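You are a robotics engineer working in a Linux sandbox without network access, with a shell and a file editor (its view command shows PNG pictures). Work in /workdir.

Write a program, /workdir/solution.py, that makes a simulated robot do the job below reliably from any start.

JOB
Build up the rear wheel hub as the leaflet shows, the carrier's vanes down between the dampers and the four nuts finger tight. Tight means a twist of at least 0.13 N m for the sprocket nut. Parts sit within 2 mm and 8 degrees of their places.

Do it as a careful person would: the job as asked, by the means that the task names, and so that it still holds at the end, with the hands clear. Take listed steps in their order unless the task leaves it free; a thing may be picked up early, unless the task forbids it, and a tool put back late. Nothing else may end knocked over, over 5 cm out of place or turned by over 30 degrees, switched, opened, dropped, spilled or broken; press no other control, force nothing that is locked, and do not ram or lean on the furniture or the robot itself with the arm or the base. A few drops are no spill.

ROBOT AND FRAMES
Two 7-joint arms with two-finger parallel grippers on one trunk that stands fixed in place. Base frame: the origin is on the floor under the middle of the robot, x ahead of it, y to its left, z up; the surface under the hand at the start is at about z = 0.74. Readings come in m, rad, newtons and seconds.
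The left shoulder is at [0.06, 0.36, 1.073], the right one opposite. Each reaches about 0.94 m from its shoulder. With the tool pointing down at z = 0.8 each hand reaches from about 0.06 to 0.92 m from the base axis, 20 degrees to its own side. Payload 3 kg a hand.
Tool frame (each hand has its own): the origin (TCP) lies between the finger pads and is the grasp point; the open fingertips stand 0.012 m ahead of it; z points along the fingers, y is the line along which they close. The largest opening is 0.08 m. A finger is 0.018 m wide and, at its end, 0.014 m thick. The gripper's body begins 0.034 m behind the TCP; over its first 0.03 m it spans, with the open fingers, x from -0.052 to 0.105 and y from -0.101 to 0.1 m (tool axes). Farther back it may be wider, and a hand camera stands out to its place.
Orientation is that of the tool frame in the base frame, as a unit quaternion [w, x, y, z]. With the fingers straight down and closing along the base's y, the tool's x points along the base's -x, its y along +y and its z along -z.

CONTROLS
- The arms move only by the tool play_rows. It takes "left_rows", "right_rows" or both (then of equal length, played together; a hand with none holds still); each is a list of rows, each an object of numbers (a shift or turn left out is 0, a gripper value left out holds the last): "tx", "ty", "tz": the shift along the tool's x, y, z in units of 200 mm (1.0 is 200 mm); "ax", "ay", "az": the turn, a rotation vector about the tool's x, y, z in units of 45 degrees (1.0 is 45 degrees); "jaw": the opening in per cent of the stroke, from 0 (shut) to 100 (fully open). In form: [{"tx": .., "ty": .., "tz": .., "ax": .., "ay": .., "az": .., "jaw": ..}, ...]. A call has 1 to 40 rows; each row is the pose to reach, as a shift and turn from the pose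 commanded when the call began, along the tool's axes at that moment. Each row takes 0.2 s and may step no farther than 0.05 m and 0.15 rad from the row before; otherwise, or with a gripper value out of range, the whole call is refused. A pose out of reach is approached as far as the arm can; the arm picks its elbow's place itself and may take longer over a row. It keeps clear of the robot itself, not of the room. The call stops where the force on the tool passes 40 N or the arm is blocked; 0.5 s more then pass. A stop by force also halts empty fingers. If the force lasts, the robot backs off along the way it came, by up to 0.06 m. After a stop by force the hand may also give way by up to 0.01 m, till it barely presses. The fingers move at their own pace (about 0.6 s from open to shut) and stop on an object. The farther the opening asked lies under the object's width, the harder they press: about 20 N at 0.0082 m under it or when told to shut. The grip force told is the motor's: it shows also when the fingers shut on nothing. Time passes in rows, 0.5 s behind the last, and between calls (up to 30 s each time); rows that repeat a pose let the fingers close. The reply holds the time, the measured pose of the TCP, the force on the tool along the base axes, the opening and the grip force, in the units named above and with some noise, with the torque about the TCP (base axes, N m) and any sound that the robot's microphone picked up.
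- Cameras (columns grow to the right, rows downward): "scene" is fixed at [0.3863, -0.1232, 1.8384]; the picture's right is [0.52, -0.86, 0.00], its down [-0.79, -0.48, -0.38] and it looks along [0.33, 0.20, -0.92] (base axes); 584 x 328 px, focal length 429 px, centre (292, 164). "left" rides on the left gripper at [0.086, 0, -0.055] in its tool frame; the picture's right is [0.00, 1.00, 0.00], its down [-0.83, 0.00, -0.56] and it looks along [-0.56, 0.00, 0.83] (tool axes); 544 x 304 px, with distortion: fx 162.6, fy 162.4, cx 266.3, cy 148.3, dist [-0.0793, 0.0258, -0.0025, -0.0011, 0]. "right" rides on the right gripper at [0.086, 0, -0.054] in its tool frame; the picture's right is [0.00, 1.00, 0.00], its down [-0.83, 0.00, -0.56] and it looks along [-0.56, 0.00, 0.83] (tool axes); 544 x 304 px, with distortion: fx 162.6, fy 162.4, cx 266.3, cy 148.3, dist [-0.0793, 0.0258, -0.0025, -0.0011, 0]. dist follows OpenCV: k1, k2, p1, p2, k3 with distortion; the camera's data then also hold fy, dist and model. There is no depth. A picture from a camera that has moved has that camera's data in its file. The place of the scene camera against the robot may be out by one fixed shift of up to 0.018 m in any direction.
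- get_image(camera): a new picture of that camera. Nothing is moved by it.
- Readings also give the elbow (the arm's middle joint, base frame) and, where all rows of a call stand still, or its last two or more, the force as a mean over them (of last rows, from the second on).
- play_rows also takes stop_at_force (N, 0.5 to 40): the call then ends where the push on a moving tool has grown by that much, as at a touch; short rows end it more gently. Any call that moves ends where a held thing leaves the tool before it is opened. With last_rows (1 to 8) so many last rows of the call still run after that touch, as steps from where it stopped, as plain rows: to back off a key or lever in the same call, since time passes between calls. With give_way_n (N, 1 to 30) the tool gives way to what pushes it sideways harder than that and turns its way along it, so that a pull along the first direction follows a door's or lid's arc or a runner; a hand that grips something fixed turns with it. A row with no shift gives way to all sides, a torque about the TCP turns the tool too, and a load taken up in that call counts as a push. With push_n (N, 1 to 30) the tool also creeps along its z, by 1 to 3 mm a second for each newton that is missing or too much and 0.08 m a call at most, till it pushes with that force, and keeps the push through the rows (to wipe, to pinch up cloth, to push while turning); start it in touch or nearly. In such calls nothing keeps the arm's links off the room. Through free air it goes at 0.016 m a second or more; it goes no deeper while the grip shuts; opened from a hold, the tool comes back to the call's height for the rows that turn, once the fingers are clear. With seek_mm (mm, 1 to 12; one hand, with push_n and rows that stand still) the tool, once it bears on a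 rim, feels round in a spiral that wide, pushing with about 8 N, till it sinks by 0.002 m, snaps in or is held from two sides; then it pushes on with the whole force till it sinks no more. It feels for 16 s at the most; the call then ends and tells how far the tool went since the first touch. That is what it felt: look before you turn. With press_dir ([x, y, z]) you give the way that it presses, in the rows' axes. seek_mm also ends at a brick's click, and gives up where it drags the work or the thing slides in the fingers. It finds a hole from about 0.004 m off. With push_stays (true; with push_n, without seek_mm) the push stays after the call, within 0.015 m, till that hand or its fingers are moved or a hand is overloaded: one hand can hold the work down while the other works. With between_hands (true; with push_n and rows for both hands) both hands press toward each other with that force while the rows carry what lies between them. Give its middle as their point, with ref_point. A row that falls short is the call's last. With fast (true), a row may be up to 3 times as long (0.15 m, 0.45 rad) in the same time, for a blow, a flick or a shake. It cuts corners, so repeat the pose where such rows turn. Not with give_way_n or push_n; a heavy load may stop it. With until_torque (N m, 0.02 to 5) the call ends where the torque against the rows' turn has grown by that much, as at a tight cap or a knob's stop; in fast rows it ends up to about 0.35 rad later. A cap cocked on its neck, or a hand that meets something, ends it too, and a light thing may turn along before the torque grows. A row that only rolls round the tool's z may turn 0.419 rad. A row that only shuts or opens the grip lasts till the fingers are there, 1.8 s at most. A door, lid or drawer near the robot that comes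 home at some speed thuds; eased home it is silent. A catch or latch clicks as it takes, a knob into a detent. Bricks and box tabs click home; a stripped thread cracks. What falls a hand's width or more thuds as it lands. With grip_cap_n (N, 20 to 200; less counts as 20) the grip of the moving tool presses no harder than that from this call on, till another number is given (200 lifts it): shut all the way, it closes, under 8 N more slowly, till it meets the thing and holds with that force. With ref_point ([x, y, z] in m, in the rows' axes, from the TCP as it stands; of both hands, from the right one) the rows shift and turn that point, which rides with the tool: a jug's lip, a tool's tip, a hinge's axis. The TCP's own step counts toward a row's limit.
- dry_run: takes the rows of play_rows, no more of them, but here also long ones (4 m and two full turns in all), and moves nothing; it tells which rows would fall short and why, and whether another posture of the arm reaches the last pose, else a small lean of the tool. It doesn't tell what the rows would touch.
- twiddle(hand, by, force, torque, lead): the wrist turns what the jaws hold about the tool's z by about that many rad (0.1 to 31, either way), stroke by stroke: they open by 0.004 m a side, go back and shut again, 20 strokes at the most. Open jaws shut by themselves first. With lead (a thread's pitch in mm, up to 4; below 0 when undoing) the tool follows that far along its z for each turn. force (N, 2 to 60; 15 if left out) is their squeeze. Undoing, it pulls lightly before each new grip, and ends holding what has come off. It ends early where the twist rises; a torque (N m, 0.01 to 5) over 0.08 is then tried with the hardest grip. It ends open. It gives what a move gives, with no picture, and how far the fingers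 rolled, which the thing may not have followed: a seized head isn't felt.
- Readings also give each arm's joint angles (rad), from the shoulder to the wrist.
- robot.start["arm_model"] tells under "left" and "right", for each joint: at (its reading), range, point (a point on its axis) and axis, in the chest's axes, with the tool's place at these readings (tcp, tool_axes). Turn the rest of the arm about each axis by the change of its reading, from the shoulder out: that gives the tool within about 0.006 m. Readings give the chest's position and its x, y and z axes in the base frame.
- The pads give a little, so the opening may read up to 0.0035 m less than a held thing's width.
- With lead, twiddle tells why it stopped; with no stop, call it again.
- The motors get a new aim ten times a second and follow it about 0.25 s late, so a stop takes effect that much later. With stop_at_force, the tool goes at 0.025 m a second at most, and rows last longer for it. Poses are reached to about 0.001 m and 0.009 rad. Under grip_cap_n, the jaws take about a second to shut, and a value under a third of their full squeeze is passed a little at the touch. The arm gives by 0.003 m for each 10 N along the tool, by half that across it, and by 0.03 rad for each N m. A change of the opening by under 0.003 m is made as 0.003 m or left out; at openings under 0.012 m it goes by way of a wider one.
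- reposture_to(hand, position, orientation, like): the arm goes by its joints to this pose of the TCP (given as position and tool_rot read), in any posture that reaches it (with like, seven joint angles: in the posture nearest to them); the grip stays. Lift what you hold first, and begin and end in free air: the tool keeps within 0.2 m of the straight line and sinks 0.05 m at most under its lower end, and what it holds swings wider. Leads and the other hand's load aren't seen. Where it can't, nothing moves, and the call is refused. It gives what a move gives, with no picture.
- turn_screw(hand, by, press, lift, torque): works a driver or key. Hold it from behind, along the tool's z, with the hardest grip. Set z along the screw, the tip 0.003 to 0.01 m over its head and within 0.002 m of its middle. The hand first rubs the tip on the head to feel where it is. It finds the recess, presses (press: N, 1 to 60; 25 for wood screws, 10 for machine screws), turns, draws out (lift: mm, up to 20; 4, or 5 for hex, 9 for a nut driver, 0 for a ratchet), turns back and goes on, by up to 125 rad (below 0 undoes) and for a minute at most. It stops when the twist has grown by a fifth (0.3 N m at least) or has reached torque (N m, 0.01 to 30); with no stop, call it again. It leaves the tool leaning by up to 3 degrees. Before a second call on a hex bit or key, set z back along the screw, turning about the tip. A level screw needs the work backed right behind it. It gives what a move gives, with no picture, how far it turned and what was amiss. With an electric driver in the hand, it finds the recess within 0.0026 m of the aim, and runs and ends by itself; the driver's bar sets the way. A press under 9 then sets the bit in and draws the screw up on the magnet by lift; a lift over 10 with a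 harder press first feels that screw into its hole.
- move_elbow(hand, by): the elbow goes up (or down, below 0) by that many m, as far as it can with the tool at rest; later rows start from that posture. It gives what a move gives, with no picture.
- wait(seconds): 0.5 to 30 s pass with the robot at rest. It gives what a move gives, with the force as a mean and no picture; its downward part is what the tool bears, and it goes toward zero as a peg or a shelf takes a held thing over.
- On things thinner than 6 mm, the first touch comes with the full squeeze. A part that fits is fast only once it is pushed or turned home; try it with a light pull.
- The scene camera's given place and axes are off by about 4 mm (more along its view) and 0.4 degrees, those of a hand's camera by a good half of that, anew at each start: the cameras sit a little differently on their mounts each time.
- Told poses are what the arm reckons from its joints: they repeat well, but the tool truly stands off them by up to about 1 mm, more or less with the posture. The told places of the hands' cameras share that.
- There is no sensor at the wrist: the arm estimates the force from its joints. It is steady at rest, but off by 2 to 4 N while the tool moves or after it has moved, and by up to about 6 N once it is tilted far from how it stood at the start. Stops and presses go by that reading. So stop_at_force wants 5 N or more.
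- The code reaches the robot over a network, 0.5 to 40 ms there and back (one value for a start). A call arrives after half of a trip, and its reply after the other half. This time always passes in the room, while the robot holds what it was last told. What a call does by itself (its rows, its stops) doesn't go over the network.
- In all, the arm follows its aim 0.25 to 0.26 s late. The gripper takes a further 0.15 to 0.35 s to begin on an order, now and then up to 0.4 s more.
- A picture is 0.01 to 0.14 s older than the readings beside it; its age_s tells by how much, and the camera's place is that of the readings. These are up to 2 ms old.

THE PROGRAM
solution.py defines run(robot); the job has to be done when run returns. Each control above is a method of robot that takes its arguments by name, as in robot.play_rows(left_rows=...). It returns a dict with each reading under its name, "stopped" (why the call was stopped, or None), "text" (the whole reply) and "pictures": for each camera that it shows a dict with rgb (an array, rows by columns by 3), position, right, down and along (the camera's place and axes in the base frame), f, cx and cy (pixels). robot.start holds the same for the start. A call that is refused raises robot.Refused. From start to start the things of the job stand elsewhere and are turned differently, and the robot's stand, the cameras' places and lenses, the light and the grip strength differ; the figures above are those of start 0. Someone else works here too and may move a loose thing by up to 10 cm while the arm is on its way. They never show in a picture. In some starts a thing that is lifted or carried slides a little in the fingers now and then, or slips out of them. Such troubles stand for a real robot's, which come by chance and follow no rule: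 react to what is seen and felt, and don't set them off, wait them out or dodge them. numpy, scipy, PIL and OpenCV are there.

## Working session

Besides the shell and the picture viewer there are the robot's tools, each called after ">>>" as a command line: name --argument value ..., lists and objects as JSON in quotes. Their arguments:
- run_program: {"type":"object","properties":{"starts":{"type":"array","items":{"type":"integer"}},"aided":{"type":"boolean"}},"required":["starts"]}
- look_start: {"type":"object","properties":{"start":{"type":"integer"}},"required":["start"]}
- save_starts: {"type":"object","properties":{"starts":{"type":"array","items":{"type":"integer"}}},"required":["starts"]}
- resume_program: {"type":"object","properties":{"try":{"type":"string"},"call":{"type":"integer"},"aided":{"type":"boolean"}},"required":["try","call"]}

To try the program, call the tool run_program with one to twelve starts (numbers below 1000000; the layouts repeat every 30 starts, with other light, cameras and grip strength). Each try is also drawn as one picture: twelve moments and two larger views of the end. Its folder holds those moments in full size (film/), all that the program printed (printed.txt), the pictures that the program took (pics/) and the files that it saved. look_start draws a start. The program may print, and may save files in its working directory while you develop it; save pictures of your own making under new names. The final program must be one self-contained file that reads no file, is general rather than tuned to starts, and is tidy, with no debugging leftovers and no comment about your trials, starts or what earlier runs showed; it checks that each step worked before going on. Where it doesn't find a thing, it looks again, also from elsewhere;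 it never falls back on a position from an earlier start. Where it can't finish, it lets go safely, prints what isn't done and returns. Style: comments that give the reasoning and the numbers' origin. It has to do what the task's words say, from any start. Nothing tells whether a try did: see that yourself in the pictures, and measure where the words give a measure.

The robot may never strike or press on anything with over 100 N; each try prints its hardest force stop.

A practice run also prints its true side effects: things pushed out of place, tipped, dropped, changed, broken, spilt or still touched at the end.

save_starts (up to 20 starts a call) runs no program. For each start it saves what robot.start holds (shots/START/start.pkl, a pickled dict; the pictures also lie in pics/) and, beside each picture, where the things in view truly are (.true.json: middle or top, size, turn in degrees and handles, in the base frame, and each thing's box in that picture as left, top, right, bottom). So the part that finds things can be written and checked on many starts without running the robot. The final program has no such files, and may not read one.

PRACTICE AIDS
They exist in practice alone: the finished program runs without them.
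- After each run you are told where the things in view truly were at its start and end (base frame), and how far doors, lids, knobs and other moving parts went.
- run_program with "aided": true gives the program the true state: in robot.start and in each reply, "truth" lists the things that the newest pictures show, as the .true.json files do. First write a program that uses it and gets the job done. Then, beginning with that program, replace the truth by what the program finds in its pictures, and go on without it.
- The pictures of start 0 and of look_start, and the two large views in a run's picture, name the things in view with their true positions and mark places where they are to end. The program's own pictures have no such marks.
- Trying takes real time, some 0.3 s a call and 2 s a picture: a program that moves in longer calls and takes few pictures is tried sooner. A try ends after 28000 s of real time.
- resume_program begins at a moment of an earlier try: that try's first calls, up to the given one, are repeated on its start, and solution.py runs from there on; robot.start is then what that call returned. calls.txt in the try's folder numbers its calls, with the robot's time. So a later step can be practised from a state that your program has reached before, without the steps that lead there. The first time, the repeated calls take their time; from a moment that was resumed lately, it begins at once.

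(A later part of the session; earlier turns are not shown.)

>>> run_program --starts '[60,63,65,54,58,59,34,49]'

```text
start 60: the program ran to its end; ended at 1295 s after 845 calls; force stops 0; side effects: none; picture: runs/027_start60/film.png
truly, at the start (base frame, m): rear wheel hub middle [0.833, 0.059, 0.803], turned -89.0 degrees; wheel bearing middle [0.635, -0.308, 0.751], turned -4.0 degrees; rubber damper middle [0.627, 0.447, 0.756], turned 0.0 degrees; rubber damper middle [0.627, 0.379, 0.756], turned -6.0 degrees; rubber damper middle [0.627, 0.311, 0.756], turned 7.0 degrees; rubber damper middle [0.627, 0.243, 0.756], turned -2.0 degrees; rubber damper middle [0.695, 0.447, 0.756], turned 0.0 degrees; rubber damper middle [0.695, 0.379, 0.756], turned -6.0 degrees; rubber damper middle [0.695, 0.311, 0.756], turned 7.0 degrees; rubber damper middle [0.695, 0.243, 0.756], turned -2.0 degrees; sprocket carrier middle [0.676, -0.152, 0.767], turned -90.0 degrees; gold sprocket middle [0.805, -0.284, 0.767], turned -90.0 degrees; steel washer middle [0.825, 0.435, 0.753], turned -90.0 degrees; steel washer middle [0.825, 0.375, 0.753], turned -90.0 degrees; steel washer middle [0.825, 0.315, 0.753], turned -90.0 degrees; steel washer middle [0.825, 0.255, 0.753], turned -90.0 degrees
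truly, at the end (base frame, m): rear wheel hub middle [0.644, 0.061, 0.803], turned -88.0 degrees; rubber damper middle [0.662, 0.02, 0.804], turned -65.0 degrees; rubber damper middle [0.629, 0.019, 0.804], turned -110.0 degrees; sprocket carrier middle [0.644, 0.061, 0.823], turned -89.0 degrees; gold sprocket middle [0.645, 0.062, 0.827], turned -89.0 degrees; steel washer middle [0.591, 0.061, 0.831], turned -118.0 degrees; steel washer middle [0.698, 0.063, 0.831], turned -119.0 degrees; steel washer middle [0.644, 0.116, 0.831], turned -119.0 degrees; steel washer middle [0.645, 0.008, 0.831], turned -97.0 degrees; blue axle collar middle [0.644, 0.061, 0.851], turned -8.0 degrees; sprocket nut middle [0.643, 0.115, 0.838], turned -81.0 degrees; sprocket nut middle [0.645, 0.007, 0.838], turned -82.0 degrees; sprocket nut middle [0.59, 0.06, 0.838], turned 11.0 degrees; sprocket nut middle [0.698, 0.062, 0.838], turned 8.0 degrees; green damper tray middle [0.725, 0.345, 0.747], turned -90.0 degrees; beige sprocket tray middle [0.75, -0.226, 0.755], turned -90.0 degrees
The hub is built up and the nuts are tight.
real 1280 s, sim 1295 s, 845 calls, 125 looks

start 63: the program ran to its end; ended at 1275 s after 843 calls; force stops 0; side effects: none; picture: runs/027_start63/film.png
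truly, at the start (base frame, m): rear wheel hub middle [0.831, -0.113, 0.803], turned -97.0 degrees; wheel bearing middle [0.651, -0.456, 0.751], turned 75.0 degrees; rubber damper middle [0.627, 0.247, 0.756], turned 0.0 degrees; rubber damper middle [0.625, 0.161, 0.756], turned -89.0 degrees; rubber damper middle [0.627, 0.111, 0.756], turned 7.0 degrees; rubber damper middle [0.627, 0.043, 0.756], turned -2.0 degrees; rubber damper middle [0.695, 0.247, 0.756], turned 0.0 degrees; rubber damper middle [0.695, 0.179, 0.756], turned -6.0 degrees; rubber damper middle [0.695, 0.111, 0.756], turned 7.0 degrees; rubber damper middle [0.695, 0.043, 0.756], turned -2.0 degrees; sprocket carrier middle [0.656, -0.336, 0.767], turned -90.0 degrees; gold sprocket middle [0.786, -0.467, 0.767], turned -90.0 degrees; steel washer middle [0.825, 0.235, 0.753], turned -90.0 degrees; steel washer middle [0.825, 0.175, 0.753], turned -90.0 degrees; steel washer middle [0.825, 0.115, 0.753], turned -90.0 degrees; steel washer middle [0.825, 0.055, 0.753], turned -90.0 degrees
truly, at the end (base frame, m): rear wheel hub middle [0.643, -0.109, 0.803], turned -98.0 degrees; rubber damper middle [0.666, -0.071, 0.804], turned 60.0 degrees; rubber damper middle [0.654, -0.152, 0.804], turned -75.0 degrees; rubber damper middle [0.622, -0.148, 0.804], turned -120.0 degrees; sprocket carrier middle [0.643, -0.109, 0.823], turned -99.0 degrees; gold sprocket middle [0.644, -0.108, 0.827], turned -9.0 degrees; steel washer middle [0.697, -0.117, 0.831], turned -105.0 degrees; steel washer middle [0.652, -0.056, 0.831], turned -105.0 degrees; steel washer middle [0.59, -0.1, 0.831], turned -109.0 degrees; steel washer middle [0.635, -0.162, 0.831], turned -107.0 degrees; blue axle collar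 middle [0.644, -0.109, 0.851], turned -71.0 degrees; sprocket nut middle [0.652, -0.056, 0.838], turned -92.0 degrees; sprocket nut middle [0.59, -0.101, 0.838], turned -121.0 degrees; sprocket nut middle [0.635, -0.162, 0.838], turned -92.0 degrees; sprocket nut middle [0.697, -0.117, 0.838], turned -123.0 degrees; beige sprocket tray middle [0.73, -0.41, 0.755], turned -90.0 degrees
Trying again to fit a washer: the washer is not where it was
The hub is built up and the nuts are tight.
real 1254 s, sim 1275 s, 843 calls, 122 looks

start 65: the program ran to its end; ended at 1285 s after 835 calls; force stops 0; side effects: none; picture: runs/027_start65/film.png
truly, at the start (base frame, m): rear wheel hub middle [0.836, -0.136, 0.803], turned -87.0 degrees; wheel bearing middle [0.64, -0.49, 0.751], turned -90.0 degrees; rubber damper middle [0.655, 0.257, 0.756], turned -4.0 degrees; rubber damper middle [0.65, 0.189, 0.756], turned -10.0 degrees; rubber damper middle [0.644, 0.122, 0.756], turned 3.0 degrees; rubber damper middle [0.644, 0.037, 0.756], turned 160.0 degrees; rubber damper middle [0.723, 0.252, 0.756], turned -4.0 degrees; rubber damper middle [0.717, 0.184, 0.756], turned -10.0 degrees; rubber damper middle [0.712, 0.116, 0.756], turned 3.0 degrees; rubber damper middle [0.707, 0.048, 0.756], turned -6.0 degrees; sprocket carrier middle [0.656, -0.336, 0.767], turned -90.0 degrees; gold sprocket middle [0.786, -0.467, 0.767], turned -90.0 degrees; steel washer middle [0.851, 0.23, 0.753], turned -94.0 degrees; steel washer middle [0.847, 0.17, 0.753], turned -94.0 degrees; steel washer middle [0.842, 0.11, 0.753], turned -94.0 degrees; steel washer middle [0.837, 0.05, 0.753], turned -94.0 degrees
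truly, at the end (base frame, m): rear wheel hub middle [0.641, -0.11, 0.803], turned -88.0 degrees; rubber damper middle [0.659, -0.151, 0.804], turned -66.0 degrees; rubber damper middle [0.6, -0.128, 0.804], turned -156.0 degrees; rubber damper middle [0.626, -0.152, 0.804], turned -111.0 degrees; sprocket carrier middle [0.641, -0.11, 0.823], turned -89.0 degrees; gold sprocket middle [0.641, -0.109, 0.827], turned 1.0 degrees; steel washer middle [0.695, -0.109, 0.831], turned -122.0 degrees; steel washer middle [0.64, -0.056, 0.831], turned -124.0 degrees; steel washer middle [0.587, -0.11, 0.831], turned -126.0 degrees; steel washer middle [0.642, -0.163, 0.831], turned -123.0 degrees; blue axle collar middle [0.641, -0.11, 0.851], turned -60.0 degrees; sprocket nut middle [0.64, -0.056, 0.838], turned -83.0 degrees; sprocket nut middle [0.641, -0.164, 0.838], turned -145.0 degrees; sprocket nut middle [0.587, -0.11, 0.838], turned -53.0 degrees; sprocket nut middle [0.695, -0.109, 0.838], turned -114.0 degrees; beige sprocket tray middle [0.73, -0.41, 0.755], turned -90.0 degrees
The hub is built up and the nuts are tight.
real 1219 s, sim 1285 s, 835 calls, 121 looks

start 54: the program ran to its end; ended at 1259 s after 828 calls; force stops 0; side effects: none; picture: runs/027_start54/film.png
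truly, at the start (base frame, m): rear wheel hub middle [0.829, -0.131, 0.803], turned -97.0 degrees; wheel bearing middle [0.64, -0.439, 0.751], turned 66.0 degrees; rubber damper middle [0.627, 0.247, 0.756], turned 0.0 degrees; rubber damper middle [0.627, 0.179, 0.756], turned -6.0 degrees; rubber damper middle [0.627, 0.111, 0.756], turned 7.0 degrees; rubber damper middle [0.627, 0.043, 0.756], turned -2.0 degrees; rubber damper middle [0.695, 0.247, 0.756], turned 0.0 degrees; rubber damper middle [0.695, 0.179, 0.756], turned -6.0 degrees; rubber damper middle [0.695, 0.111, 0.756], turned 7.0 degrees; rubber damper middle [0.695, 0.043, 0.756], turned -2.0 degrees; sprocket carrier middle [0.656, -0.336, 0.767], turned -90.0 degrees; gold sprocket middle [0.786, -0.467, 0.767], turned -90.0 degrees; steel washer middle [0.825, 0.235, 0.753], turned -90.0 degrees; steel washer middle [0.825, 0.175, 0.753], turned -90.0 degrees; steel washer middle [0.825, 0.115, 0.753], turned -90.0 degrees; steel washer middle [0.825, 0.055, 0.753], turned -90.0 degrees
truly, at the end (base frame, m): rear wheel hub middle [0.643, -0.111, 0.803], turned -98.0 degrees; rubber damper middle [0.654, -0.155, 0.804], turned -75.0 degrees; rubber damper middle [0.621, -0.15, 0.804], turned -120.0 degrees; sprocket carrier middle [0.643, -0.111, 0.823], turned -99.0 degrees; gold sprocket middle [0.644, -0.111, 0.827], turned -10.0 degrees; steel washer middle [0.697, -0.12, 0.831], turned -110.0 degrees; steel washer middle [0.652, -0.058, 0.831], turned -109.0 degrees; steel washer middle [0.59, -0.102, 0.831], turned -106.0 degrees; steel washer middle [0.634, -0.164, 0.831], turned -107.0 degrees; blue axle collar middle [0.643, -0.111, 0.851], turned -69.0 degrees; sprocket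 nut middle [0.652, -0.058, 0.838], turned -90.0 degrees; sprocket nut middle [0.634, -0.165, 0.838], turned 91.0 degrees; sprocket nut middle [0.59, -0.103, 0.838], turned -118.0 degrees; sprocket nut middle [0.696, -0.12, 0.838], turned -119.0 degrees; beige sprocket tray middle [0.73, -0.41, 0.755], turned -90.0 degrees; green damper tray middle [0.726, 0.145, 0.747], turned -90.0 degrees
The hub is built up and the nuts are tight.
real 1257 s, sim 1259 s, 828 calls, 120 looks

start 58: the program ran to its end; ended at 1315 s after 862 calls; force stops 0; side effects: none; picture: runs/027_start58/film.png
truly, at the start (base frame, m): rear wheel hub middle [0.836, -0.111, 0.803], turned -96.0 degrees; wheel bearing middle [0.644, -0.537, 0.751], turned 106.0 degrees; rubber damper middle [0.627, 0.247, 0.756], turned 0.0 degrees; rubber damper middle [0.627, 0.179, 0.756], turned -6.0 degrees; rubber damper middle [0.627, 0.111, 0.756], turned 7.0 degrees; rubber damper middle [0.627, 0.043, 0.756], turned -2.0 degrees; rubber damper middle [0.695, 0.247, 0.756], turned 0.0 degrees; rubber damper middle [0.695, 0.179, 0.756], turned -6.0 degrees; rubber damper middle [0.712, 0.123, 0.756], turned -82.0 degrees; rubber damper middle [0.695, 0.043, 0.756], turned -2.0 degrees; sprocket carrier middle [0.656, -0.336, 0.767], turned -90.0 degrees; gold sprocket middle [0.786, -0.467, 0.767], turned -90.0 degrees; steel washer middle [0.825, 0.235, 0.753], turned -90.0 degrees; steel washer middle [0.825, 0.175, 0.753], turned -90.0 degrees; steel washer middle [0.825, 0.115, 0.753], turned -90.0 degrees; steel washer middle [0.825, 0.055, 0.753], turned -90.0 degrees
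truly, at the end (base frame, m): rear wheel hub middle [0.645, -0.108, 0.803], turned -97.0 degrees; rubber damper middle [0.657, -0.151, 0.804], turned -74.0 degrees; rubber damper middle [0.624, -0.147, 0.804], turned -119.0 degrees; sprocket carrier middle [0.645, -0.108, 0.823], turned -98.0 degrees; gold sprocket middle [0.646, -0.108, 0.827], turned -8.0 degrees; steel washer middle [0.699, -0.116, 0.831], turned -104.0 degrees; steel washer middle [0.653, -0.055, 0.831], turned -106.0 degrees; steel washer middle [0.592, -0.101, 0.831], turned -106.0 degrees; steel washer middle [0.638, -0.161, 0.831], turned -105.0 degrees; blue axle collar middle [0.645, -0.108, 0.851], turned -73.0 degrees; sprocket nut middle [0.653, -0.055, 0.838], turned -88.0 degrees; sprocket nut middle [0.638, -0.162, 0.838], turned 93.0 degrees; sprocket nut middle [0.592, -0.101, 0.838], turned -114.0 degrees; sprocket nut middle [0.699, -0.115, 0.838], turned -119.0 degrees; beige sprocket tray middle [0.73, -0.41, 0.755], turned -90.0 degrees; green damper tray middle [0.725, 0.145, 0.747], turned -90.0 degrees
Trying again to fit a sprocket: stopped in row 3 (right hand): the held thing left the tool; the commanded pose is now the measured one
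Trying again to fit a sprocket: stopped in row 3 (right hand): the held thing left the tool; the commanded pose is now the measured one
Trying again to fit a nut: the nut is not where it was
The hub is built up and the nuts are tight.
real 1277 s, sim 1314 s, 862 calls, 135 looks

start 59: the program ran to its end; ended at 1316 s after 890 calls; force stops 0; side effects: none; picture: runs/027_start59/film.png
truly, at the start (base frame, m): rear wheel hub middle [0.836, 0.055, 0.803], turned -86.0 degrees; wheel bearing middle [0.622, -0.268, 0.751], turned 10.0 degrees; rubber damper middle [0.633, 0.458, 0.756], turned -122.0 degrees; rubber damper middle [0.627, 0.379, 0.756], turned -6.0 degrees; rubber damper middle [0.627, 0.311, 0.756], turned 7.0 degrees; rubber damper middle [0.627, 0.243, 0.756], turned -2.0 degrees; rubber damper middle [0.695, 0.447, 0.756], turned 0.0 degrees; rubber damper middle [0.686, 0.395, 0.756], turned 85.0 degrees; rubber damper middle [0.695, 0.311, 0.756], turned 7.0 degrees; rubber damper middle [0.695, 0.243, 0.756], turned -2.0 degrees; sprocket carrier middle [0.656, -0.136, 0.767], turned -90.0 degrees; gold sprocket middle [0.786, -0.267, 0.767], turned -90.0 degrees; steel washer middle [0.825, 0.435, 0.753], turned -90.0 degrees; steel washer middle [0.825, 0.375, 0.753], turned -90.0 degrees; steel washer middle [0.825, 0.315, 0.753], turned -90.0 degrees; steel washer middle [0.825, 0.255, 0.753], turned -90.0 degrees
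truly, at the end (base frame, m): rear wheel hub middle [0.643, 0.055, 0.803], turned -86.0 degrees; rubber damper middle [0.623, 0.095, 0.804], turned 116.0 degrees; rubber damper middle [0.662, 0.015, 0.804], turned -64.0 degrees; rubber damper middle [0.601, 0.069, 0.804], turned 162.0 degrees; rubber damper middle [0.629, 0.012, 0.804], turned -109.0 degrees; sprocket carrier middle [0.643, 0.055, 0.823], turned -87.0 degrees; gold sprocket middle [0.643, 0.055, 0.827], turned -87.0 degrees; steel washer middle [0.589, 0.053, 0.831], turned -119.0 degrees; steel washer middle [0.697, 0.057, 0.831], turned -118.0 degrees; steel washer middle [0.641, 0.109, 0.831], turned -118.0 degrees; steel washer middle [0.645, 0.001, 0.831], turned -99.0 degrees; blue axle collar middle [0.643, 0.055, 0.851], turned -82.0 degrees; sprocket nut middle [0.589, 0.052, 0.838], turned -111.0 degrees; sprocket nut middle [0.697, 0.057, 0.838], turned -111.0 degrees; sprocket nut middle [0.64, 0.109, 0.838], turned -81.0 degrees; sprocket nut middle [0.645, 0.001, 0.838], turned -82.0 degrees
Trying again to fit a damper: the damper does not go in
The hub is built up and the nuts are tight.
real 1263 s, sim 1316 s, 890 calls, 128 looks

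start 34: the program ran to its end; ended at 1236 s after 831 calls; force stops 1, the hardest at 40 N; side effects: none; picture: runs/027_start34/film.png
truly, at the start (base frame, m): rear wheel hub middle [0.829, -0.03, 0.803], turned -104.0 degrees; wheel bearing middle [0.631, -0.34, 0.751], turned 70.0 degrees; rubber damper middle [0.638, 0.337, 0.756], turned 2.0 degrees; rubber damper middle [0.641, 0.269, 0.756], turned -4.0 degrees; rubber damper middle [0.644, 0.201, 0.756], turned 9.0 degrees; rubber damper middle [0.646, 0.133, 0.756], turned 0.0 degrees; rubber damper middle [0.706, 0.339, 0.756], turned 2.0 degrees; rubber damper middle [0.718, 0.265, 0.756], turned 81.0 degrees; rubber damper middle [0.712, 0.203, 0.756], turned 9.0 degrees; rubber damper middle [0.714, 0.135, 0.756], turned 0.0 degrees; sprocket carrier middle [0.656, -0.236, 0.767], turned -90.0 degrees; gold sprocket middle [0.786, -0.367, 0.767], turned -90.0 degrees; steel washer middle [0.837, 0.332, 0.753], turned -88.0 degrees; steel washer middle [0.839, 0.272, 0.753], turned -88.0 degrees; steel washer middle [0.841, 0.212, 0.753], turned -88.0 degrees; steel washer middle [0.844, 0.152, 0.753], turned -88.0 degrees
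truly, at the end (base frame, m): rear wheel hub middle [0.641, -0.032, 0.803], turned -104.0 degrees; rubber damper middle [0.647, -0.076, 0.804], turned -81.0 degrees; rubber damper middle [0.615, -0.068, 0.804], turned -126.0 degrees; sprocket carrier middle [0.641, -0.032, 0.823], turned -105.0 degrees; gold sprocket middle [0.641, -0.031, 0.827], turned -15.0 degrees; steel washer middle [0.693, -0.046, 0.831], turned -119.0 degrees; steel washer middle [0.655, 0.02, 0.831], turned -118.0 degrees; steel washer middle [0.589, -0.018, 0.831], turned -87.0 degrees; steel washer middle [0.627, -0.083, 0.831], turned -114.0 degrees; blue axle collar middle [0.641, -0.032, 0.851], turned -63.0 degrees; sprocket nut middle [0.693, -0.046, 0.838], turned 166.0 degrees; sprocket nut middle [0.655, 0.02, 0.838], turned -104.0 degrees; sprocket nut middle [0.589, -0.018, 0.838], turned -134.0 degrees; sprocket nut middle [0.627, -0.084, 0.838], turned -105.0 degrees; beige sprocket tray middle [0.73, -0.31, 0.755], turned -90.0 degrees; green damper tray middle [0.74, 0.238, 0.747], turned -88.0 degrees
Trying again to fit a damper: the damper is not where it was
The hub is built up and the nuts are tight.
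real 1192 s, sim 1236 s, 831 calls, 121 looks

start 49: the program ran to its end; ended at 1342 s after 889 calls; force stops 0; side effects: none; picture: runs/027_start49/film.png
truly, at the start (base frame, m): rear wheel hub middle [0.83, 0.02, 0.803], turned -90.0 degrees; wheel bearing middle [0.675, -0.346, 0.751], turned 49.0 degrees; rubber damper middle [0.625, 0.384, 0.756], turned -116.0 degrees; rubber damper middle [0.627, 0.329, 0.756], turned -6.0 degrees; rubber damper middle [0.627, 0.261, 0.756], turned 7.0 degrees; rubber damper middle [0.627, 0.193, 0.756], turned -2.0 degrees; rubber damper middle [0.703, 0.394, 0.756], turned 170.0 degrees; rubber damper middle [0.711, 0.337, 0.756], turned 122.0 degrees; rubber damper middle [0.695, 0.261, 0.756], turned 7.0 degrees; rubber damper middle [0.695, 0.193, 0.756], turned -2.0 degrees; sprocket carrier middle [0.656, -0.186, 0.767], turned -90.0 degrees; gold sprocket middle [0.786, -0.317, 0.767], turned -90.0 degrees; steel washer middle [0.825, 0.385, 0.753], turned -90.0 degrees; steel washer middle [0.825, 0.325, 0.753], turned -90.0 degrees; steel washer middle [0.825, 0.265, 0.753], turned -90.0 degrees; steel washer middle [0.825, 0.205, 0.753], turned -90.0 degrees
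truly, at the end (base frame, m): rear wheel hub middle [0.643, 0.022, 0.803], turned -90.0 degrees; rubber damper middle [0.66, -0.019, 0.804], turned -67.0 degrees; rubber damper middle [0.602, 0.005, 0.804], turned -157.0 degrees; rubber damper middle [0.627, -0.019, 0.804], turned -112.0 degrees; sprocket carrier middle [0.644, 0.022, 0.823], turned -91.0 degrees; gold sprocket middle [0.644, 0.023, 0.827], turned -91.0 degrees; steel washer middle [0.698, 0.021, 0.831], turned -121.0 degrees; steel washer middle [0.645, 0.077, 0.831], turned -121.0 degrees; steel washer middle [0.59, 0.024, 0.831], turned -123.0 degrees; steel washer middle [0.643, -0.032, 0.831], turned -99.0 degrees; blue axle collar middle [0.643, 0.022, 0.851], turned -130.0 degrees; sprocket nut middle [0.645, 0.076, 0.838], turned -82.0 degrees; sprocket nut middle [0.59, 0.023, 0.838], turned -111.0 degrees; sprocket nut middle [0.642, -0.032, 0.838], turned -82.0 degrees; sprocket nut middle [0.697, 0.021, 0.838], turned -114.0 degrees; green damper tray middle [0.725, 0.295, 0.747], turned -90.0 degrees
Trying again to fit a damper: the damper is not where it was
Trying again to fit a damper: the damper does not go in
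The hub is built up and the nuts are tight.
real 1288 s, sim 1342 s, 889 calls, 130 looks
```

```bash
cd /workdir; head -c 600 runs/027_start60/calls.txt; echo; grep -n -i torque exp/e*.py | head -10 | cut -c1-200; for s in 60 63 65 54 58 59 34 49; do echo -n "$s grip "; grep -E 'op 16\.[0-9]/' runs/027_start$s/trace.txt | tail -1 | sed 's/.*op \([0-9.\/]*\).*/\1/'; done; grep -B3 -A3 'limit at 40' runs/027_start34/trace.txt | cut -c1-200
```

```text
1 3.0 s play_rows
2 6.3 s play_rows
3 6.3 s get_image
4 11.8 s play_rows
5 15.8 s play_rows
6 15.8 s get_image
7 18.6 s play_rows
8 18.6 s get_image
9 21.4 s play_rows
10 21.4 s get_image
11 28.6 s play_rows
12 32.5 s play_rows
13 33.9 s play_rows
14 34.8 s play_rows
15 36.0 s play_rows
16 44.5 s play_rows
17 53.1 s play_rows
18 54.8 s play_rows
19 56.7 s play_rows
20 57.8 s play_rows
21 59.6 s play_rows
22 59.6 s get_image
23 63.6 s play_rows
24 63.7 s get_image
25 67.2 s play_rows
26 67.3 s get_image
27 70.8 s play_rows
28 70.9 s get_image
29 74.4 s play_rows
30 74.5 s get_image
31 84.3 s pl
exp/e10.py:14:    twiddle(L, by=1.0, lead=1.5, torque=0.15); nuts(robot)
exp/e10.py:16:    twiddle(L, by=1.0, lead=1.5, torque=0.4, force=60); nuts(robot)
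exp/e8.py:35:            twiddle(L, by=31, lead=1.5, torque=0.2)
60 grip 16.5/30
63 grip 16.3/34
65 grip 16.4/32
54 grip 16.5/24
58 grip 16.6/24
59 grip 16.4/33
34 grip 16.4/44
49 grip 16.5/30
  r c50 t135.6 n21 [591.7 -60.  902. ] y45.0 err [ 0.3  0.1 -0. ] F [1.6 0.  1.2] op 0.0/34   
  r c51 t137.1 n5 [586.8 -62.6 882.2] y29.3 err [0.1 0.1 0.7] F [1.4 0.  0.6] op 0.0/34   
  r c52 t138.6 n5 [586.4 -62.8 833.3] y29.4 err [-0.3 -0.1 -0.2] F [ 1.7 -0.8  2. ] op 0.0/34   
  r c53 t140.4 n11 [586.3 -62.9 819.1] y29.4 err [-0.4 -0.2 15.6] F [1.3 0.1 1. ] op 0.3/0 {'stop_at_force': 7} stopped in row 7 (right hand): the force on the tool passed its limit at 40 N (the readi
  r c54 t141.5 n7 [586.2 -62.9 819.1] y29.4 err [-0.5 -0.2 15.6] F [1.3 0.  0.8] op 0.0/0 {'stop_at_force': 7} stopped in row 3 (right hand): the force on the tool changed by as much as was asked; the
   lower -> 15.64
   feel -> 0.64
```

```bash
cd /workdir && grep -B47 -m1 '>>> Trying' runs/027_start59/trace.txt | grep -v ' look ' | cut -c1-135; echo; grep -B50 'does not go in' runs/027_start49/trace.txt | grep -E 'fit#|lower|op 3.*n1 ' | cut -c1-135
```

```text
   lower -> 0.41
  l c250 t423.5 n1 [703.  308.9 775.7] y-150.5 err [ 0.4 -0.1  0.4] F [-0.1  0.6  0.5] op 33.5/34   
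   fit#328 damper see_load [57] [-0.05  0.47 -0.35] yaw 157.50 lean [-0.01 -0.04] q 0.92
  l c252 t424.7 n3 [702.5 309.1 800.8] y-150.5 err [-0.1  0.1  0.5] F [-0.2  2.3 -1.5] op 33.5/33   
  l c253 t426.0 n4 [702.4 309.4 927.1] y-150.5 err [-0.2  0.4 -0.4] F [-0.5  0.5 -1.2] op 33.5/33   
  l c254 t431.1 n23 [594.4  73.2 927.8] y4.0 err [-0.4 -0.   0.3] F [-0.7  1.2 -1. ] op 33.5/33   
   fit#329 damper see_load [58] [ 0.    0.   -0.08] yaw 157.50 lean [0.03 0.25] q 0.64
   fit#330 hub see_hub [58] [642.86  54.45 807.5 ] yaw 3.93 lean [-0.7   0.12] q 0.80
  l c256 t432.9 n4 [594.9  73.5 855.4] y3.9 err [-0.3  0.6 -0.4] F [-0.1  1.6 -1. ] op 33.5/32   
   fit#331 damper see_load [59] [ 0.    0.02 -0.12] yaw 157.50 lean [-0.23 -0.2 ] q 0.51
   fit#332 hub see_hub [59] [642.61  54.61 807.58] yaw 3.83 lean [-0.87 -0.11] q 0.75
  l c258 t434.2 n2 [595.1  73.6 851.7] y3.9 err [0.1 0.5 0.7] F [-0.2  0.9  0.4] op 33.5/33   
  l c259 t434.9 n1 [595.3  73.  850.6] y3.4 err [0.4 0.2 0.1] F [-1.2  1.8  1. ] op 33.5/33   
  l c260 t436.8 n7 [595.2  73.1 840. ] y3.4 err [ 0.2 -0.   0. ] F [0.  1.3 0.9] op 33.5/32 {'stop_at_force': 7}  
   lower -> 0.03
  l c261 t438.2 n4 [594.9  72.4 837.1] y4.0 err [-0.1 -0.7  4.6] F [ 0.6  0.8 -0.4] op 33.5/33 {'stop_at_force': 7} stopped in row 4 (l
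  l c262 t439.3 n3 [594.7  72.4 836.4] y4.0 err [-0.3 -0.7  3.9] F [-0.8  1.   0.3] op 33.5/33 {'stop_at_force': 7} stopped in row 3 (l
   lower -> 3.93
  l c263 t440.4 n3 [594.6  72.3 855.7] y4.0 err [-0.1 -0.1 -0.3] F [-1.1  1.7 -1.1] op 33.5/33   
  l c264 t441.3 n2 [595.4  73.1 857. ] y4.0 err [ 0.4 -0.   1. ] F [-1.1  1.4 -0.2] op 33.5/33   
   fit#333 damper see_load [60] [0.01 0.01 0.12] yaw 157.50 lean [-0.33  0.1 ] q 0.42
   fit#334 hub see_hub [60] [642.87  54.29 808.11] yaw 3.83 lean [-0.87 -0.13] q 0.75
  l c266 t442.6 n2 [595.7  73.  851.1] y4.0 err [0.5 0.2 0.2] F [-0.4  0.8  0.3] op 33.5/33   
  l c267 t443.3 n1 [594.9  72.4 850.6] y3.6 err [-0.  -0.3 -0.1] F [ 0.2  0.9 -1.5] op 33.5/33   
  l c268 t444.0 n1 [595.6  73.2 850.7] y4.0 err [ 0.3  0.1 -0.3] F [-0.2  0.2 -0.9] op 33.5/34   
  l c269 t444.7 n1 [595.1  72.5 850.9] y3.7 err [ 0.2 -0.2 -0.2] F [-0.2  0.5 -0.5] op 33.5/33   
  l c270 t446.6 n7 [594.7  72.5 840.4] y3.7 err [-0.5 -0.3  0.5] F [-0.7  1.7  1.1] op 33.5/33 {'stop_at_force': 7}  
   lower -> 0.54
  l c271 t447.7 n4 [595.5  73.2 837.4] y3.7 err [0.3 0.4 5. ] F [-0.2  0.4  0.4] op 33.5/33 {'stop_at_force': 7} stopped in row 3 (left
  l c272 t448.8 n3 [595.4  73.3 837.2] y3.7 err [0.2 0.5 4.8] F [-1.6  1.  -0.2] op 33.5/33 {'stop_at_force': 7} stopped in row 3 (left
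   lower -> 4.84
  l c273 t449.9 n3 [595.1  73.  855.5] y3.7 err [-0.3 -0.3 -0.4] F [-0.6  1.2 -1.3] op 33.5/32   
  l c274 t450.8 n2 [595.1  73.  855.4] y3.7 err [-0.1  0.2 -0.5] F [-0.6  1.4 -1.1] op 33.5/34   
   fit#335 damper see_load [61] [ 0.    0.02 -0.11] yaw 157.50 lean [-0.06  0.08] q 0.53
   fit#336 hub see_hub [61] [642.92  54.41 807.89] yaw 3.83 lean [-1.12 -0.15] q 0.76
  l c276 t452.0 n2 [595.2  72.9 851. ] y3.7 err [-0.1 -0.   0. ] F [0.7 0.2 0. ] op 33.5/33   
  l c277 t454.0 n7 [595.9  72.6 840.4] y4.0 err [ 0.6 -0.3  0.4] F [0.3 0.7 0.7] op 33.5/33 {'stop_at_force': 7}  
   lower -> 0.43
  l c278 t455.3 n4 [595.8  72.6 837.8] y4.0 err [ 0.5 -0.3  5.3] F [-0.5  1.5  0. ] op 33.5/34 {'stop_at_force': 7} stopped in row 4 (l
  l c279 t456.4 n3 [595.7  72.6 837.6] y4.0 err [ 0.4 -0.3  5.1] F [-1.   0.6 -0.2] op 33.5/32 {'stop_at_force': 7} stopped in row 3 (l
   lower -> 5.13
  l c280 t457.5 n3 [595.5  72.7 855.6] y4.0 err [-0.2  0.1 -0.4] F [ 1.4  0.7 -1. ] op 33.5/33   
>>> Trying again to fit a damper: the damper does not go in

   lower -> -0.73
   fit#336 damper see_load [48] [-0.   -0.23 -0.45] yaw -157.50 lean [-0.08 -0.13] q 0.87
   fit#337 damper see_load [49] [ 0.01  0.   -0.25] yaw -157.50 lean [-0.39 -0.21] q 0.61
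   fit#338 hub see_hub [49] [643.63  20.61 807.75] yaw -0.20 lean [-0.26  0.8 ] q 0.71
   fit#339 damper see_load [50] [ 0.   -0.    0.01] yaw -157.50 lean [-0.01 -0.25] q 0.33
   fit#340 hub see_hub [50] [643.6   19.98 807.28] yaw -0.19 lean [-0.26  0.69] q 0.68
   lower -> 0.32
   lower -> 4.12
   fit#341 damper see_load [51] [0.01 0.   0.46] yaw -157.50 lean [-0.46 -0.46] q 0.38
   fit#342 hub see_hub [51] [643.48  19.96 807.36] yaw -0.33 lean [-0.25  0.68] q 0.68
   lower -> 0.02
   lower -> 4.32
   fit#343 damper see_load [52] [0.01 0.   0.42] yaw -157.50 lean [-0.49  0.07] q 0.43
   fit#344 hub see_hub [52] [643.73  20.15 807.07] yaw -0.18 lean [-0.23  0.59] q 0.67
   lower -> 0.23
   lower -> 4.83
```

```bash
cd /workdir && cat build.sh && wc -l src/*.py && cat src/10_geom.py src/20_shapes.py
```

```text
#!/bin/bash
# build.sh [exp file]: solution.py = src (+ dev helpers + experiment)
cd /workdir
if [ -z "$1" ]; then cat src/*.py > solution.py; else cat src/*.py exp/dev.py "$1" > solution.py; fi
python -m py_compile solution.py && wc -l solution.py
   88 src/10_geom.py
  218 src/20_shapes.py
  211 src/30_vision.py
  183 src/40_arm.py
   76 src/50_grasp.py
  564 src/60_job.py
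 1340 total
import copy
import math
from dataclasses import dataclass, replace

import cv2
import numpy as np
from scipy.spatial.transform import Rotation

# All lengths are in mm and all angles in degrees; poses are 4 x 4 matrices.

UP = np.array([0.0, 0.0, 1.0])


# ---------------------------------------------------------------- poses

def shift(x=0.0, y=0.0, z=0.0):
    pose = np.eye(4)
    pose[:3, 3] = x, y, z
    return pose


def turn(x=0.0, y=0.0, z=0.0):
    """The pose that turns by this rotation vector."""
    pose = np.eye(4)
    pose[:3, :3] = Rotation.from_rotvec([x, y, z], degrees=True).as_matrix()
    return pose


def upright(position, yaw=0.0):
    return shift(*position) @ turn(z=yaw)


def inverse(pose):
    return np.linalg.inv(pose)


def carry(pose, points):
    return np.asarray(points, float) @ pose[:3, :3].T + pose[:3, 3]


def rotation_vector(pose):
    return Rotation.from_matrix(pose[:3, :3]).as_rotvec(degrees=True)


def yaw_of(pose):
    return math.degrees(math.atan2(pose[1, 0] - pose[0, 1], pose[0, 0] + pose[1, 1]))


def lean_of(pose):
    return math.degrees(math.acos(np.clip(pose[2, 2], -1, 1)))


def levelled(pose, height=None):
    """The pose without its lean, and at this height if one is given."""
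    return upright((*pose[:2, 3], pose[2, 3] if height is None else height), yaw_of(pose))


def at_least(pose, height):
    return shift(z=max(0.0, height - pose[2, 3])) @ pose


def nudged(pose, step):
    """The pose shifted by step[:3] and turned about its own origin by step[3:]."""
    out = turn(*step[3:]) @ pose
    out[:3, 3] = pose[:3, 3] + step[:3]
    return out


def difference(pose, other):
    """The step that nudges the other pose onto this one."""
    return np.r_[pose[:3, 3] - other[:3, 3], rotation_vector(pose @ inverse(other))]


def wrapped(angle, period=360.0):
    return (angle + period / 2) % period - period / 2


def heading(angle):
    return np.array([math.cos(math.radians(angle)), math.sin(math.radians(angle)), 0.0])


def apart(a, b):
    """Level distance between two poses."""
    return float(np.linalg.norm(a[:2, 3] - b[:2, 3]))


def unit(v):
    return v / (np.linalg.norm(v, axis=-1, keepdims=True) + 1e-12)


# ---------------------------------------------------------------- shapes
# An edge is sampled as rows of (point, direction, normal of the face on its left, normal of
# the face on its right); it is looked for where just one of the two faces is turned to the
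# camera. A solid is a convex body, as rows (normal, offset); it hides what lies behind it.

def edge(a, b, left=UP, right=-UP, step=2.0, trim=0.12):
    a, b = np.array(a, float), np.array(b, float)
    count = max(1, round(np.linalg.norm(b - a) / step))
    along = trim + (1 - 2 * trim) * (np.arange(count) + 0.5) / count
    rest = np.tile(np.r_[unit(b - a), left, right], (count, 1))
    return np.hstack([a + along[:, None] * (b - a), rest])


def circle(radius, count=32, centre=(0, 0), start=0.0):
    return np.array([radius * heading(start + 360 * i / count)[:2] + centre for i in range(count)])


def spun(polygon, angle):
    return np.array(polygon, float) @ turn(z=angle)[:2, :2].T


def line(polygon, z, step=2.0):
    """A closed line on a face that looks up, seen from every side."""
    corners = [np.r_[p, z] for p in polygon]
    return np.vstack([edge(a, b, step=step) for a, b in zip(corners, corners[1:] + corners[:1])])


def ring(radius, z, centre=(0, 0), sense=1):
    """A circle; with sense 1 the part lies inside it, with -1 outside."""
    count = int(np.clip(radius * 3, 20, 150))
    inscribed = radius / math.cos(math.pi / count)
    return line(circle(inscribed, count, centre)[::sense], z, step=99)


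def body(*levels, step=2.0):
    """Outline edges and solid of a body through (polygon, z) levels, from the bottom up."""
    corners = np.array([[np.r_[p, z] for p in polygon] for polygon, z in levels])
    ahead = np.roll(corners, -1, axis=1)
    walls = unit(np.cross((ahead - corners)[:-1], corners[1:] - corners[:-1]))
    count = corners.shape[1]
    faces = np.concatenate([[np.tile(-UP, (count, 1))], walls, [np.tile(UP, (count, 1))]])
    edges = []
    for k in range(len(levels)):
        for i in range(count):
            edges.append(edge(corners[k, i], ahead[k, i], faces[k + 1, i], faces[k, i], step))
            if k:
                edges.append(edge(corners[k - 1, i], corners[k, i], faces[k, i - 1], faces[k, i], step))
    offsets = (walls * corners[:-1]).sum(-1, keepdims=True)
    solid = np.vstack([np.concatenate([walls, offsets], -1).reshape(-1, 4),
                       np.r_[UP, levels[-1][1]], np.r_[-UP, -levels[0][1]]])
    return np.vstack(edges), solid


def block(polygon, bottom, top):
    return body((polygon, bottom), (polygon, top), step=99)[1]


def box(x0, x1, y0, y1):
    return [(x0, y0), (x1, y0), (x1, y1), (x0, y1)]


def carry_edges(pose, edges):
    out = (edges.reshape(-1, 4, 3) @ pose[:3, :3].T).reshape(-1, 12)
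    out[:, :3] += pose[:3, 3]
    return out


def carry_solid(pose, solid):
    normals = solid[:, :3] @ pose[:3, :3].T
    return np.column_stack([normals, solid[:, 3] + normals @ pose[:3, 3]])


def fourfold(edges):
    return np.vstack([carry_edges(turn(z=90 * k), np.vstack(edges)) for k in range(4)])


@dataclass(eq=False)
class Mark:
    """What gives a part away from afar: circles of these radii (negative: the part lies outside
    the circle), blurred by so much, at this level under its top, and in this tone."""
    sure: float             # the share of its edges that has to be found there; most look-alikes stay under it
    radii: tuple
    blur: float
    level: float = 0.0
    tone: tuple = None


@dataclass(eq=False)
class Shape:
    """What a part looks like. Its origin lies on its axis, in its top face."""
    name: str
    edges: np.ndarray
    solids: list
    radius: float
    tops: tuple             # its top over the table: as it is laid out, or lying on a tray or on the table
    mark: Mark
    sure: float             # the share of its edges that has to be found from near by
    tone: tuple = None      # the mix of colours in which it outshines all around it; None for bare metal
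    period: float = 0       # the turn after which it looks the same; 0 if it is round
    hue: object = None      # a test of the colours of its middle, of its top and of what lies around it
    posts: tuple = None     # upright cylinders (x, y, radius, top) that enclose it, where one of its radius won't do

    @property
    def large(self):
        """Whether it covers the hub's face."""
        return self.radius > 60

    def solids_at(self, pose):
        return [carry_solid(pose, solid) for solid in self.solids]

    def posts_at(self, pose):
        return [np.insert(carry(pose, (x, y, top)), 2, radius) for x, y, radius, top in self.posts or [(0, 0, self.radius, 0)]]


DARK, GOLD, RED, BLUE = (-0.33, -0.34, -0.33), (0.6, 0.3, -0.9), (0.8, -0.8, 0), (-0.7, 0, 0.7)

# The measures below were taken from hand-camera pictures of the parts from many sides.
HUB_HEIGHT = 67.0   # its top face over the table
AXLE_TOP = 61.0     # over the hub's top face


def hub_shape(inner=29.7, outer=58.4, rib=2.3, rim=66.5, flange=74.6, ledge=15.0, low=9.0, floor=14.6, bore=17.5, seat=6.9):
    """Eight pockets between two octagons, parted by four tall ribs (along x and y) and four low ones.

    The square foot lies along the tall ribs, and tells them from the low ones at a glance.
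    """
    cos, sin = math.cos(math.pi / 8), math.sin(math.pi / 8)
    quarter = []
    for side in (1, -1):
        for z in (0, -floor):
            ends = [((wall - rib * sin) / cos, side * rib, z) for wall in (inner, outer)]
            quarter.append(edge(*ends))
            for wall, end in zip((inner, outer), ends):
                quarter.append(edge(end, wall / cos * heading(45 * side) + z * UP))
        for z in (-low, -floor):
            quarter.append(carry_edges(turn(z=45), edge((34, side * rib, z), (58, side * rib, z))))
    foot, plate = body((box(-80, 80, -80, 80), -HUB_HEIGHT), (box(-80, 80, -80, 80), 10 - HUB_HEIGHT), step=2.5)
    edges = [fourfold(quarter), ring(bore, 0), ring(bore, -seat), ring(rim, 0), ring(flange, -ledge), foot]
    solids = [block(circle(flange), -23, -max(ledge, floor)), block(circle(9, 12), -15, AXLE_TOP), plate]
    for k in range(8):
        outside = [r * heading(a)[:2] for r, a in ((outer / cos, 0), (rim, 0), (rim, 22.5), (rim, 45), (outer / cos, 45))]
        inside = [r * heading(a)[:2] for r, a in ((bore, 0), (inner / cos, 0), (inner / cos, 45), (bore, 45))]
        solids += [block(spun(outside, 45 * k), -15, 0), block(spun(inside, 45 * k), -15, 0),
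                   block(spun(box(30, 64, -rib, rib), 45 * k), -15, -low * (k % 2))]
    return Shape('hub', np.vstack(edges), solids, flange, (HUB_HEIGHT,), Mark(0.42, (rim, bore), 1.5), 0.42, period=90,
                 posts=((0, 0, 8, AXLE_TOP), (0, 0, rim, 0), (0, 0, flange, -ledge)))


def damper_shape(length=27.6, narrow=16.0, wide=39.1, wall=22.4, bevel=2.3, inset=1.7):
    """A wedge with its wide side toward +x, chamfered at the top and a little at the foot."""
    def wedge(less):
        x, near, far = length / 2 - less, narrow / 2 - 0.67 * less, wide / 2 - 1.5 * less
        return [(-x, -near), (x, -far), (x, far), (-x, near)]
    edges, solid = body((wedge(0), -wall), (wedge(0), -bevel), (wedge(inset), 0))
    return Shape('damper', edges, [solid], 22.0, (28, 24), Mark(0.75, (21,), 5, 12, DARK), 0.6, DARK, 360,
                 lambda middle, top, around: middle.sum() < 0.5 * around.sum())


def nut_shape(flats=16.9, height=10.9, bore=5.05):
    """17 mm across the flats, which face +y and -y."""
    hexagon = circle(flats / 2 / math.cos(math.pi / 6), 6)
    edges, solid = body((hexagon, -height), (hexagon, 0))
    return Shape('nut', np.vstack([edges, ring(bore, 0)]), [solid], 9.8, (15, 11), Mark(0.6, (10,), 2, 5, DARK), 0.6,
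                 period=60, hue=lambda middle, top, around: middle.sum() < 0.35 * around.sum())


def washer_shape(radius=10.7, bore=5.45):
    return Shape('washer', np.vstack([ring(radius, 0), ring(bore, 0)]), [block(circle(11), -2.5, 0)], 11.0, (15, 6.5, 2.5),
                 Mark(0.42, (radius, bore), 0.8), 0.55, hue=lambda middle, top, around: 0.7 < middle.sum() / around.sum() < 1.3)


def bearing_shape(outer=14.8, inner=9.95):
    """The races mirror what is around them; only the red seal has dependable edges."""
    edges = np.vstack([ring(outer, 0), ring(inner, 0, sense=-1)])
    return Shape('bearing', edges, [block(circle(17.5), -14, 0)], 17.5, (18, 14), Mark(0.55, (outer, -inner), 1, 0, RED), 0.55, RED)


def collar_shape(radius=12.7, height=14.0, bore=7.6, bevel=0.8):
    wall, end = circle(radius), circle(radius - bevel)
    edges, solid = body((end, -height), (wall, bevel - height), (wall, -bevel), (end, 0), step=2.6)
    return Shape('collar', np.vstack([edges, ring(bore, 0, sense=-1)]), [solid], 13.0, (18, 14), Mark(0.6, (radius,), 2, 5, BLUE), 0.45,
                 hue=lambda middle, top, around: top[2] > 1.5 * top[0] + 10)


def carrier_shape(disc=66.1, boss=20.0, rise=19.1, bore=7.9, stud=4.8, reach=54.15, tall=20.7):
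    """Its origin lies in the top of the disc; the studs stand along x and y, the vanes between."""
    edges = [ring(disc, 0), ring(boss, 0), ring(boss, rise), ring(bore, rise)]
    solids = [block(circle(disc, 60), -8, 0)]
    posts = [(boss, rise, (0, 0))] + [(stud, tall, reach * heading(90 * k)[:2]) for k in range(4)]
    for radius, height, centre in posts:
        outline, solid = body((circle(radius, 24, centre), 0), (circle(radius, 24, centre), height))
        edges.append(outline[abs(outline[:, 5]) > 0.5])
        solids.append(solid)
    edges += [ring(stud, tall, centre) for _, _, centre in posts[1:]]
    return Shape('carrier', np.vstack(edges), solids, 67.0, (28, 24), Mark(0.5, (disc,), 1.5), 0.45, period=90,
                 posts=((0, 0, disc, 0), *((*centre, radius, height) for radius, height, centre in posts)))


def sprocket_shape(spoke=13.65, inner=31.1, outer=65.7, hole=5.05, reach=54.1, bore=20.4):
    """Four spokes along x and y, each with a stud hole, and four windows between them.

    The walls of these openings are gold too, so only those rims count that hide their wall.
    """
    def rim(corners):
        corners = [np.r_[p, 0] for p in corners]
        return np.vstack([edge(a, b, UP, np.cross(unit(b - a), UP)) for a, b in zip(corners, corners[1:] + corners[:1])])
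    near, far = (math.degrees(math.asin(spoke / r)) for r in (inner, outer))
    window = [inner * heading(a)[:2] for a in np.linspace(near, 90 - near, 7)]
    window += [outer * heading(a)[:2] for a in np.linspace(90 - far, far, 30)]
    edges = [fourfold([rim(window), rim(circle(hole, 20, (reach, 0))[::-1])]), rim(circle(bore, 60)[::-1])]
    solids = [block(outline, -6, 0) for outline in (circle(inner), box(-70, 70, -spoke, spoke), box(-spoke, spoke, -70, 70))]
    return Shape('sprocket', np.vstack(edges), solids, 84.5, (30, 10, 6), Mark(0.5, (-bore, 80), 2.5, 0, GOLD), 0.5, GOLD, 90)


HUB, DAMPER, NUT, WASHER = hub_shape(), damper_shape(), nut_shape(), washer_shape()
BEARING, COLLAR, CARRIER, SPROCKET = bearing_shape(), collar_shape(), carrier_shape(), sprocket_shape()
```

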